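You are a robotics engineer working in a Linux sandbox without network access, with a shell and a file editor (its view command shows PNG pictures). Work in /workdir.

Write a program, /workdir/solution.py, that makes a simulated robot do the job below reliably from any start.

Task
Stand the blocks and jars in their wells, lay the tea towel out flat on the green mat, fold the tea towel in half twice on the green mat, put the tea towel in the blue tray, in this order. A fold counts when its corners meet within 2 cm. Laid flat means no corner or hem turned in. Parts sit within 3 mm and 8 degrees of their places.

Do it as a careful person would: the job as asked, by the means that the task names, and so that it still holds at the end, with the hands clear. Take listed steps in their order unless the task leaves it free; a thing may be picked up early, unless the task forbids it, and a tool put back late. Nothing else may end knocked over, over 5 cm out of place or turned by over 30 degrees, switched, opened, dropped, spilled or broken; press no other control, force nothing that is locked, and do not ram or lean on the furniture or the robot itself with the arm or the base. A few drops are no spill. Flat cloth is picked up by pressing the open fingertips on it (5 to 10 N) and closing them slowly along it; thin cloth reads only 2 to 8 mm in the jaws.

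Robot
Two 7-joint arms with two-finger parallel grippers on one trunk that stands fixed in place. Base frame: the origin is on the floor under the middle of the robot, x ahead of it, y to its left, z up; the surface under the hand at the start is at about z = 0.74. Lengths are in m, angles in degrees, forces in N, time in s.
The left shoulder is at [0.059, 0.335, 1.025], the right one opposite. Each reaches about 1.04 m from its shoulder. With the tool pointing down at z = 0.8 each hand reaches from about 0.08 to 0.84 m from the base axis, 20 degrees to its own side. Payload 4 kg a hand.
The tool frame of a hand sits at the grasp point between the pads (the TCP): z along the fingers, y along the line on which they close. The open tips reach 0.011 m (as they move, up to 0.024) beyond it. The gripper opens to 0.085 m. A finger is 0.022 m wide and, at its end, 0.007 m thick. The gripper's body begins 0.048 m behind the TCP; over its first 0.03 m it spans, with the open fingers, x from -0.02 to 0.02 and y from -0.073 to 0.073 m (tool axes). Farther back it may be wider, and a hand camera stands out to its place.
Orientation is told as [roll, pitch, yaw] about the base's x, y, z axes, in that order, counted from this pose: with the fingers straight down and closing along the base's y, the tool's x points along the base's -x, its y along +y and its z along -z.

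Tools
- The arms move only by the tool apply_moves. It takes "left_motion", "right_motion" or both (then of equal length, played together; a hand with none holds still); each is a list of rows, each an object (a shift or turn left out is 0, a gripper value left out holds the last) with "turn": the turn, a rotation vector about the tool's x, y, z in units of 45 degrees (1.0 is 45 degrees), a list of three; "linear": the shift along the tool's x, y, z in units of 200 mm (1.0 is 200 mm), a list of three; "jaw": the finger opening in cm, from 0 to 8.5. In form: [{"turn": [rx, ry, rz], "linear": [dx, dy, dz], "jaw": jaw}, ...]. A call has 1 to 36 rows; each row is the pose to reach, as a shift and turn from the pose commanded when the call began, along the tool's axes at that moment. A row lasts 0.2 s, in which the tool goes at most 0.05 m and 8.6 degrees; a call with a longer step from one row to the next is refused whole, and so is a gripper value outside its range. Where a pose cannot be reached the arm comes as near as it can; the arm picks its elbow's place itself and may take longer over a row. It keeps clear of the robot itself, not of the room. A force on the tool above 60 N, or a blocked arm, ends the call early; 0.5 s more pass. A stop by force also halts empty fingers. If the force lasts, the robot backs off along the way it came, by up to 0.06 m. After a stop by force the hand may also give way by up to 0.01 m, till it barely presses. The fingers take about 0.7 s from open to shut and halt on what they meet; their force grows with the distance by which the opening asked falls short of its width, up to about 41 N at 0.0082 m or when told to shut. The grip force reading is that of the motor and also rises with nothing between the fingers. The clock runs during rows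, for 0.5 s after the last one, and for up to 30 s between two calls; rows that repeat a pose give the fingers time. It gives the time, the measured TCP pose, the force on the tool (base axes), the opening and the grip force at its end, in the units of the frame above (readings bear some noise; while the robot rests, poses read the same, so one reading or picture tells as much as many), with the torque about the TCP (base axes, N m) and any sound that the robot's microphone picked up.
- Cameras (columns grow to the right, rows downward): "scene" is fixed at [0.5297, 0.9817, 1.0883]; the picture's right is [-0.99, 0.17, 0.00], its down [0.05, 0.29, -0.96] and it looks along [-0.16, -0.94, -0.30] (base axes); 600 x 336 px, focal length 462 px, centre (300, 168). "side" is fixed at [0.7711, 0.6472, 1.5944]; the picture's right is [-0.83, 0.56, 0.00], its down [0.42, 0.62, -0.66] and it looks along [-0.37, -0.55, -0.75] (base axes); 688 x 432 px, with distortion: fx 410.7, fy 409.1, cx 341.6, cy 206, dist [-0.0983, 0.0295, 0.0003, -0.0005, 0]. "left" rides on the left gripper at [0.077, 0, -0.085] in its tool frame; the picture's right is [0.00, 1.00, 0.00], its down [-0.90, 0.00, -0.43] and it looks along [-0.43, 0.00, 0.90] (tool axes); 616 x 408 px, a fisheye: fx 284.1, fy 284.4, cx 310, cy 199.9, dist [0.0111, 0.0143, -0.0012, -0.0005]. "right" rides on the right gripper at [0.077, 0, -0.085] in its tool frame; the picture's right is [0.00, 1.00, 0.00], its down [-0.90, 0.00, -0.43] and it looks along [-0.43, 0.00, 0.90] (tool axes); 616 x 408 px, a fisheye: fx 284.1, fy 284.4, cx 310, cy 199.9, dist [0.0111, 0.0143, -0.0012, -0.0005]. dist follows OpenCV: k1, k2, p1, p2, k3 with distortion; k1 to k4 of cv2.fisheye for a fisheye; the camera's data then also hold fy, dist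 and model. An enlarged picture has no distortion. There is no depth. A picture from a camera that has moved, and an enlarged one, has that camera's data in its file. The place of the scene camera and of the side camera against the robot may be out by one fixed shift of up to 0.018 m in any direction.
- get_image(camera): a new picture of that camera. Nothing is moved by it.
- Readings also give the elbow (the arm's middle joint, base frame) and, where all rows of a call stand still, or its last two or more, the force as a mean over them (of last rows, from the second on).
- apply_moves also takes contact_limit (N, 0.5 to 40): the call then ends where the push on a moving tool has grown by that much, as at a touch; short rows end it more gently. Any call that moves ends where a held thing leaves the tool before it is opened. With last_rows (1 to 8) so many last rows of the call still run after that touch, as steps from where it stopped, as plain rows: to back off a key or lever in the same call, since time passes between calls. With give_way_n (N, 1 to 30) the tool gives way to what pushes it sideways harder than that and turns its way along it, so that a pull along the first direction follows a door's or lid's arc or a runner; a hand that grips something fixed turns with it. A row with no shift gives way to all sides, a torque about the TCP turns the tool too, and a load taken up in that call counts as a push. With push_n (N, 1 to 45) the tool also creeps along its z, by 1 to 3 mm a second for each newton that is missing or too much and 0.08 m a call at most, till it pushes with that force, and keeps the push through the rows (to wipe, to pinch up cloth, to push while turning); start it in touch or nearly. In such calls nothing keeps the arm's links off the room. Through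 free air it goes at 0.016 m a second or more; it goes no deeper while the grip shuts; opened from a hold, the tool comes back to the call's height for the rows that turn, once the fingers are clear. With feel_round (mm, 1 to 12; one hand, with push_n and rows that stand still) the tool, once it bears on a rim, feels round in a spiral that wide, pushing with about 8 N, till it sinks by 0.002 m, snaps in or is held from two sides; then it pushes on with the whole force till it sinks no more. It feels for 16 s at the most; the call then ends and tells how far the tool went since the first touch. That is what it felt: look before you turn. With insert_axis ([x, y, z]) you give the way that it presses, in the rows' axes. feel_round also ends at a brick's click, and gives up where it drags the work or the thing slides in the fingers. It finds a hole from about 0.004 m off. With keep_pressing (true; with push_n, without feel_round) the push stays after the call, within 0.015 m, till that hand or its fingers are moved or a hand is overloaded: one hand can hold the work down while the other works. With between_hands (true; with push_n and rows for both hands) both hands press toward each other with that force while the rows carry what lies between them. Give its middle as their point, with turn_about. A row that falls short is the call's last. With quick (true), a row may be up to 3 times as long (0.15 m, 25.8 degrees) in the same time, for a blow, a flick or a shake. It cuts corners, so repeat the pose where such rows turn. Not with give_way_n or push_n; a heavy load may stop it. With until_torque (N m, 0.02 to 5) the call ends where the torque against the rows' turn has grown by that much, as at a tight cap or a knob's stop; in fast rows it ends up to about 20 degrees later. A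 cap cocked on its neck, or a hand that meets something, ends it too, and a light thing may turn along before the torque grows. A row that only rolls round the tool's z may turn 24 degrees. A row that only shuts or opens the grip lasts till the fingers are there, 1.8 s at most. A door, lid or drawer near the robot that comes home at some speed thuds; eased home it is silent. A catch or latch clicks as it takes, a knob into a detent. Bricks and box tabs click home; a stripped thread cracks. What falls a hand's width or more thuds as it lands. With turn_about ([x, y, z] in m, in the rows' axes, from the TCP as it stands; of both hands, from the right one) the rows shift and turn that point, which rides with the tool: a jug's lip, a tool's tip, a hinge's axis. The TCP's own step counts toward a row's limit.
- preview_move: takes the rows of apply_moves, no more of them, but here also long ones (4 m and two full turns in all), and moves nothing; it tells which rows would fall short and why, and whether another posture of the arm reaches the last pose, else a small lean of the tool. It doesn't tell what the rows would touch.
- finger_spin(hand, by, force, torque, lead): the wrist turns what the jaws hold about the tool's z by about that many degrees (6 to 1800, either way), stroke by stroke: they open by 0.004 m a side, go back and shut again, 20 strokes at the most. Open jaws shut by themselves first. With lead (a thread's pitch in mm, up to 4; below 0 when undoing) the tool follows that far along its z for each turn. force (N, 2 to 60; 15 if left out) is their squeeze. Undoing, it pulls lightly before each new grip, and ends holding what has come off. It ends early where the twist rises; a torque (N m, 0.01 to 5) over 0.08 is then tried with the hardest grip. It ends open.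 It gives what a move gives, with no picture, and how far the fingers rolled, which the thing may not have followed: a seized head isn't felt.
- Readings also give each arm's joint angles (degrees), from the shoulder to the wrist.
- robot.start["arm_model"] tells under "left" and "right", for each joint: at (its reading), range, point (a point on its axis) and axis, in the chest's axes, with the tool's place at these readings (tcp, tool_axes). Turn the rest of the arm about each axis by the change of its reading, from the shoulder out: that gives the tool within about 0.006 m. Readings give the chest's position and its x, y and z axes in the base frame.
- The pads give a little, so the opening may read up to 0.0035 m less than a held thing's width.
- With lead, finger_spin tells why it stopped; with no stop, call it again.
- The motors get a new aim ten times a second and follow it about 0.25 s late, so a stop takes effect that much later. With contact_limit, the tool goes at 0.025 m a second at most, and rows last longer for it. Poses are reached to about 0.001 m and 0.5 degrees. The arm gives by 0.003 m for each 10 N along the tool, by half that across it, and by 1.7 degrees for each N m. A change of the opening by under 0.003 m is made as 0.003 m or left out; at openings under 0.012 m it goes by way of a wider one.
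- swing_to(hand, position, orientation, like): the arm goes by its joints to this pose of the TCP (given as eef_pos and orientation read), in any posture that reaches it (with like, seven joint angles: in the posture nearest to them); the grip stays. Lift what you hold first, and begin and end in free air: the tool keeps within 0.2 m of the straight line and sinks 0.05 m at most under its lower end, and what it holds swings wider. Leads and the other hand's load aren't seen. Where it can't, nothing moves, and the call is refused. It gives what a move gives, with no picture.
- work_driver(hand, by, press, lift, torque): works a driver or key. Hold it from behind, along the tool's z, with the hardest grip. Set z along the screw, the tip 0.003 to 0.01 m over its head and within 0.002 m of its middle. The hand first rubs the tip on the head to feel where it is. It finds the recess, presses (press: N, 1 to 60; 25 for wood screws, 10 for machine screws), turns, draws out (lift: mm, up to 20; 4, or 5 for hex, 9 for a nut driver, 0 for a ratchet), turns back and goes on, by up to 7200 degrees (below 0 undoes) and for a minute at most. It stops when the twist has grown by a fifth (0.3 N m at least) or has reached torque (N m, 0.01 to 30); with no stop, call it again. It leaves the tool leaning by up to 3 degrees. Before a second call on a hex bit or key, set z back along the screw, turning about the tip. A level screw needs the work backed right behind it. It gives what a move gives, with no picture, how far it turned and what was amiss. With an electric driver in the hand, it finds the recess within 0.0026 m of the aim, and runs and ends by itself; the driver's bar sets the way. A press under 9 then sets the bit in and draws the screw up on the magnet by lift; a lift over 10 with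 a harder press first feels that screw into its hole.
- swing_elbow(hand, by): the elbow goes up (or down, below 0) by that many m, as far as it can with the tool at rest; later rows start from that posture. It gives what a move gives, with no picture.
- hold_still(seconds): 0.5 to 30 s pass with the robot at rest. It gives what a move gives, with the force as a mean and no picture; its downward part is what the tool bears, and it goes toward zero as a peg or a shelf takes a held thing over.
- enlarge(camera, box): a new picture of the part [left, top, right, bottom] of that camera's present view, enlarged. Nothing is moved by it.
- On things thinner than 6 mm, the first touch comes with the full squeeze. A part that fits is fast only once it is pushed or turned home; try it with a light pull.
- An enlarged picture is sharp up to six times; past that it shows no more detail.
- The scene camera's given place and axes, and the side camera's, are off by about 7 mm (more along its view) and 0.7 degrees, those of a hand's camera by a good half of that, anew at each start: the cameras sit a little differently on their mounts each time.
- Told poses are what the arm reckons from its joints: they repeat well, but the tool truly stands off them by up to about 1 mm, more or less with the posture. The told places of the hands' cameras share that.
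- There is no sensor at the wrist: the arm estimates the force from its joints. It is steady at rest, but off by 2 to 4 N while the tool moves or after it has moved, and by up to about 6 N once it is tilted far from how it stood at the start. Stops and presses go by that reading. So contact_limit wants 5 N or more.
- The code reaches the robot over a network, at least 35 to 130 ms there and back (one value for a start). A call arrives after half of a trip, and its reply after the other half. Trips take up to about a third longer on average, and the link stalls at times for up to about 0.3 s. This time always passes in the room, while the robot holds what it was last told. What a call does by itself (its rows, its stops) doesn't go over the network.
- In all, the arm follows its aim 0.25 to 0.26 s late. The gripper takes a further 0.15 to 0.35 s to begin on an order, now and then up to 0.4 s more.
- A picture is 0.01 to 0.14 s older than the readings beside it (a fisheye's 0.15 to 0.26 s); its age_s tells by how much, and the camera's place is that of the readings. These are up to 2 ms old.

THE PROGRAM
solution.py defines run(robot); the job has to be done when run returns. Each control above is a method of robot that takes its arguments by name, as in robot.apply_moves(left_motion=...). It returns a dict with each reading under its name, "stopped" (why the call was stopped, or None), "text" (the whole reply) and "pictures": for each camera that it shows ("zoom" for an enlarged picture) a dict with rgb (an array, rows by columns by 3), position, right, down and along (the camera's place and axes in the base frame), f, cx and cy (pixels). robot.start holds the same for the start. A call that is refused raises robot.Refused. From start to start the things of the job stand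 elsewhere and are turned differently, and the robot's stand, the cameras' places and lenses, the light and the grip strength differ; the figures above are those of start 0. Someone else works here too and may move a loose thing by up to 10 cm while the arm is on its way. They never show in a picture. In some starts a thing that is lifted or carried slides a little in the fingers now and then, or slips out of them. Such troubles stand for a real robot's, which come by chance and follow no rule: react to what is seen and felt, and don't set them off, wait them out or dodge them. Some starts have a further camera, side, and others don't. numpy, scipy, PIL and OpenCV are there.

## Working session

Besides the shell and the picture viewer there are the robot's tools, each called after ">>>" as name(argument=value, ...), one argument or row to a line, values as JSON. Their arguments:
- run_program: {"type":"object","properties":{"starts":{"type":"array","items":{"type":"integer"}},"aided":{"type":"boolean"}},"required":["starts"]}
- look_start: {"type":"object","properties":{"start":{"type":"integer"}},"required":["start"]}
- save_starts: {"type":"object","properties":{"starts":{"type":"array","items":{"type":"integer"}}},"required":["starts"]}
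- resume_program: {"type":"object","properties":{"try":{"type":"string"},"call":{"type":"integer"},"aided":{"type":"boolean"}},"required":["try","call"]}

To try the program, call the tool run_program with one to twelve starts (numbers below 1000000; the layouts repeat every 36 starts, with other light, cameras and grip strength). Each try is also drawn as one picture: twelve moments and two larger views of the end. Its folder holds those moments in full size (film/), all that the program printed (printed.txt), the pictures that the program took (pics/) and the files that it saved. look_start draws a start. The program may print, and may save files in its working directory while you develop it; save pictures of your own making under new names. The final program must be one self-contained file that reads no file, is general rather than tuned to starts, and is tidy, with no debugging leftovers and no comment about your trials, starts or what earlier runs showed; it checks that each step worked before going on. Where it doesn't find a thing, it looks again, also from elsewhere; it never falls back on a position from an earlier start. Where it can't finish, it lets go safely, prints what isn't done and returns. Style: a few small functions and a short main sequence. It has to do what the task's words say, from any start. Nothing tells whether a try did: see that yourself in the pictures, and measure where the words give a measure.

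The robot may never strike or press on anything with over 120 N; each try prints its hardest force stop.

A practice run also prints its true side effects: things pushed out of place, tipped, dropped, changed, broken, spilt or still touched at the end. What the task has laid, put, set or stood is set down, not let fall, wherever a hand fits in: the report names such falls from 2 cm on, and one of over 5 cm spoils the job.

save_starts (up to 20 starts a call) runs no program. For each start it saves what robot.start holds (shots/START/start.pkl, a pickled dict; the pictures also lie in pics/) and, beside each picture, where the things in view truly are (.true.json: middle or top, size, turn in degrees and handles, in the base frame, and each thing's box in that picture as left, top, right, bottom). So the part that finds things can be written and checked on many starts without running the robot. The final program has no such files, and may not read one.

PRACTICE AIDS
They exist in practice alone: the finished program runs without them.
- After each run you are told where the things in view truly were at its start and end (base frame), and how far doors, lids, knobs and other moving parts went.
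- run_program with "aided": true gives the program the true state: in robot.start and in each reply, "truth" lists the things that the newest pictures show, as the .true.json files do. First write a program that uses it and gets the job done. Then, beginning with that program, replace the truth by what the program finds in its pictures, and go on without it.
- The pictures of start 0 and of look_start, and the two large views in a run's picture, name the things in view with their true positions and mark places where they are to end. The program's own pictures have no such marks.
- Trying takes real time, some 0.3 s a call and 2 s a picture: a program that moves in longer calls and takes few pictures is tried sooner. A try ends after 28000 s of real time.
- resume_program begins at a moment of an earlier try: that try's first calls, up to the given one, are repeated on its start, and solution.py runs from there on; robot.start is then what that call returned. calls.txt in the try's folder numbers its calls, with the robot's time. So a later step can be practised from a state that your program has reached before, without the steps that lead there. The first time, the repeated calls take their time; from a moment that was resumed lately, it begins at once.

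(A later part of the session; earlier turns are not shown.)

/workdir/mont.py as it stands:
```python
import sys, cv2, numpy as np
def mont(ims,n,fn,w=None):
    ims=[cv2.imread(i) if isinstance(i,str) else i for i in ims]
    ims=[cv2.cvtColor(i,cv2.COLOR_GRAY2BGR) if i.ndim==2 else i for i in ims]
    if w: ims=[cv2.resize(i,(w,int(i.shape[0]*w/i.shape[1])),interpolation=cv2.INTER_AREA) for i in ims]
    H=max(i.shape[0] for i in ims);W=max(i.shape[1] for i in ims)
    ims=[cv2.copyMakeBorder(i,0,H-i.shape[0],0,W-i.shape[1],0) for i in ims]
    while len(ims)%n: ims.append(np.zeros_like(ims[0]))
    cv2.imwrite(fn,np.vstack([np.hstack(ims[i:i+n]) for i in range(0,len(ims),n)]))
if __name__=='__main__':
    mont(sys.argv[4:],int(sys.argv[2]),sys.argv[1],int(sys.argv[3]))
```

View /workdir/v/m.png

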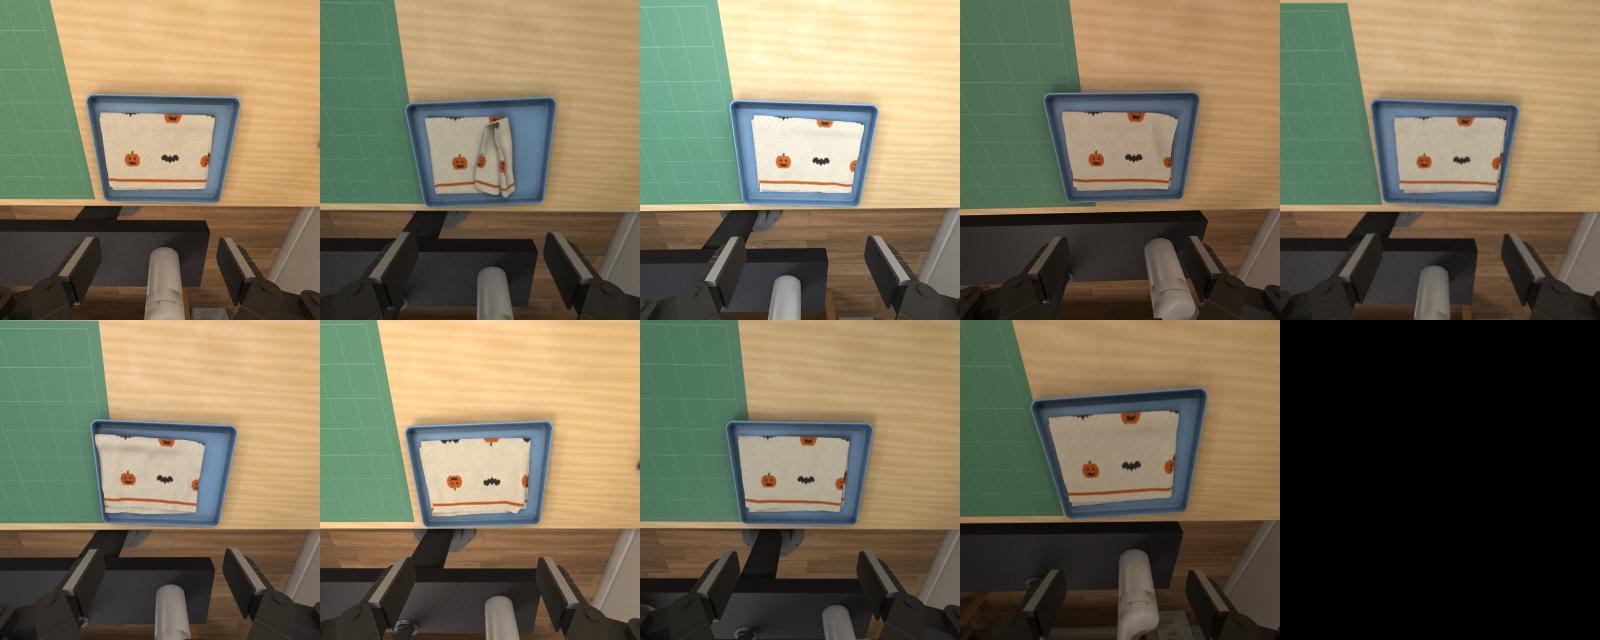

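View /workdir/runs/095_start373/film.png

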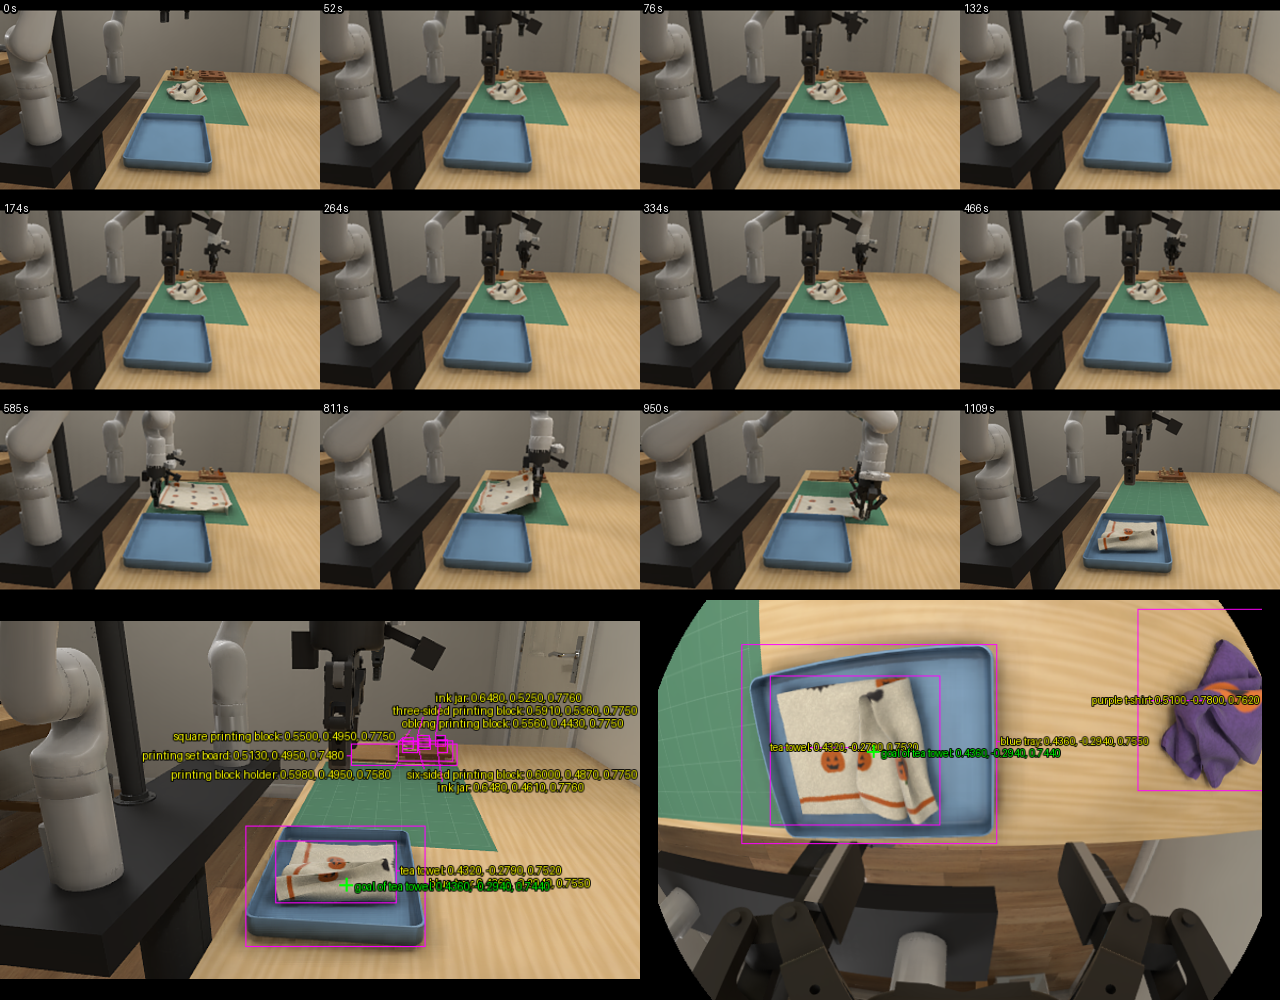

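```bash
cd /workdir && python3 mont.py v/m.png 6 270 $(for s in 324 325 326 327 328 329 330 331 332 333 334 335; do ls runs/094_start$s/pics/*zoom.png | tail -1; done); cmp solution.py final_095.py && python3 -c "import solution; print('ok')"
```

```text
ok
```

View /workdir/v/m.png

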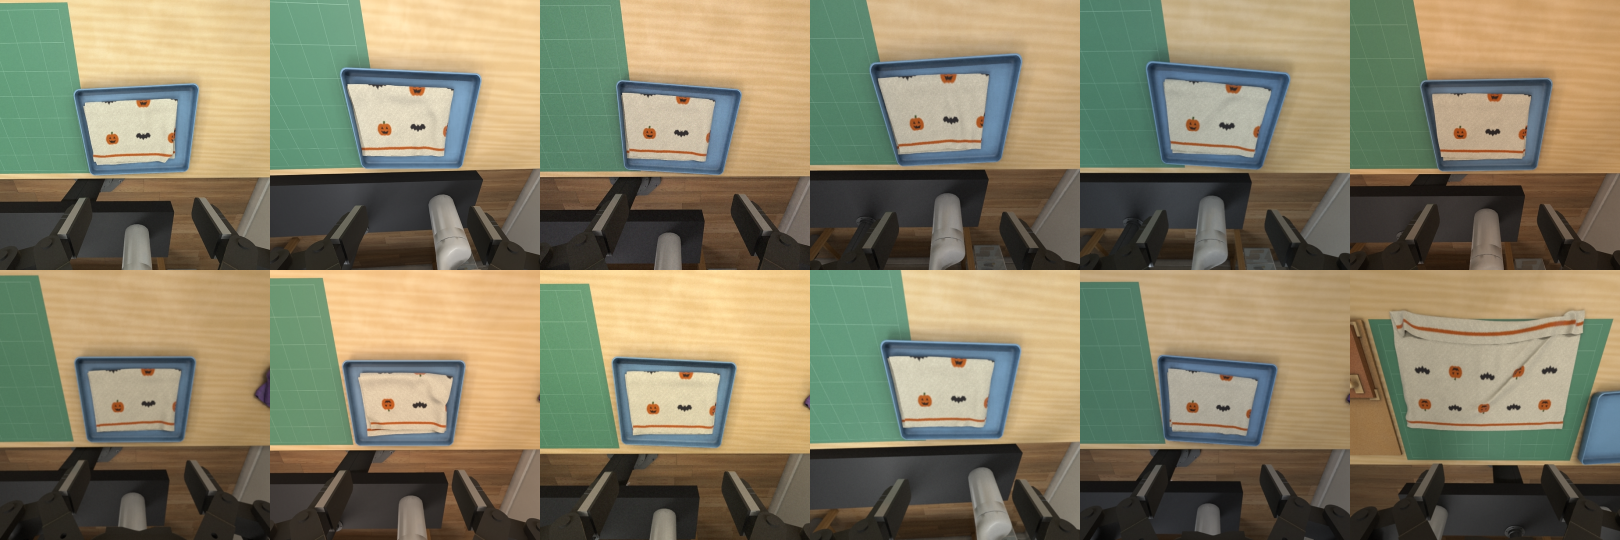

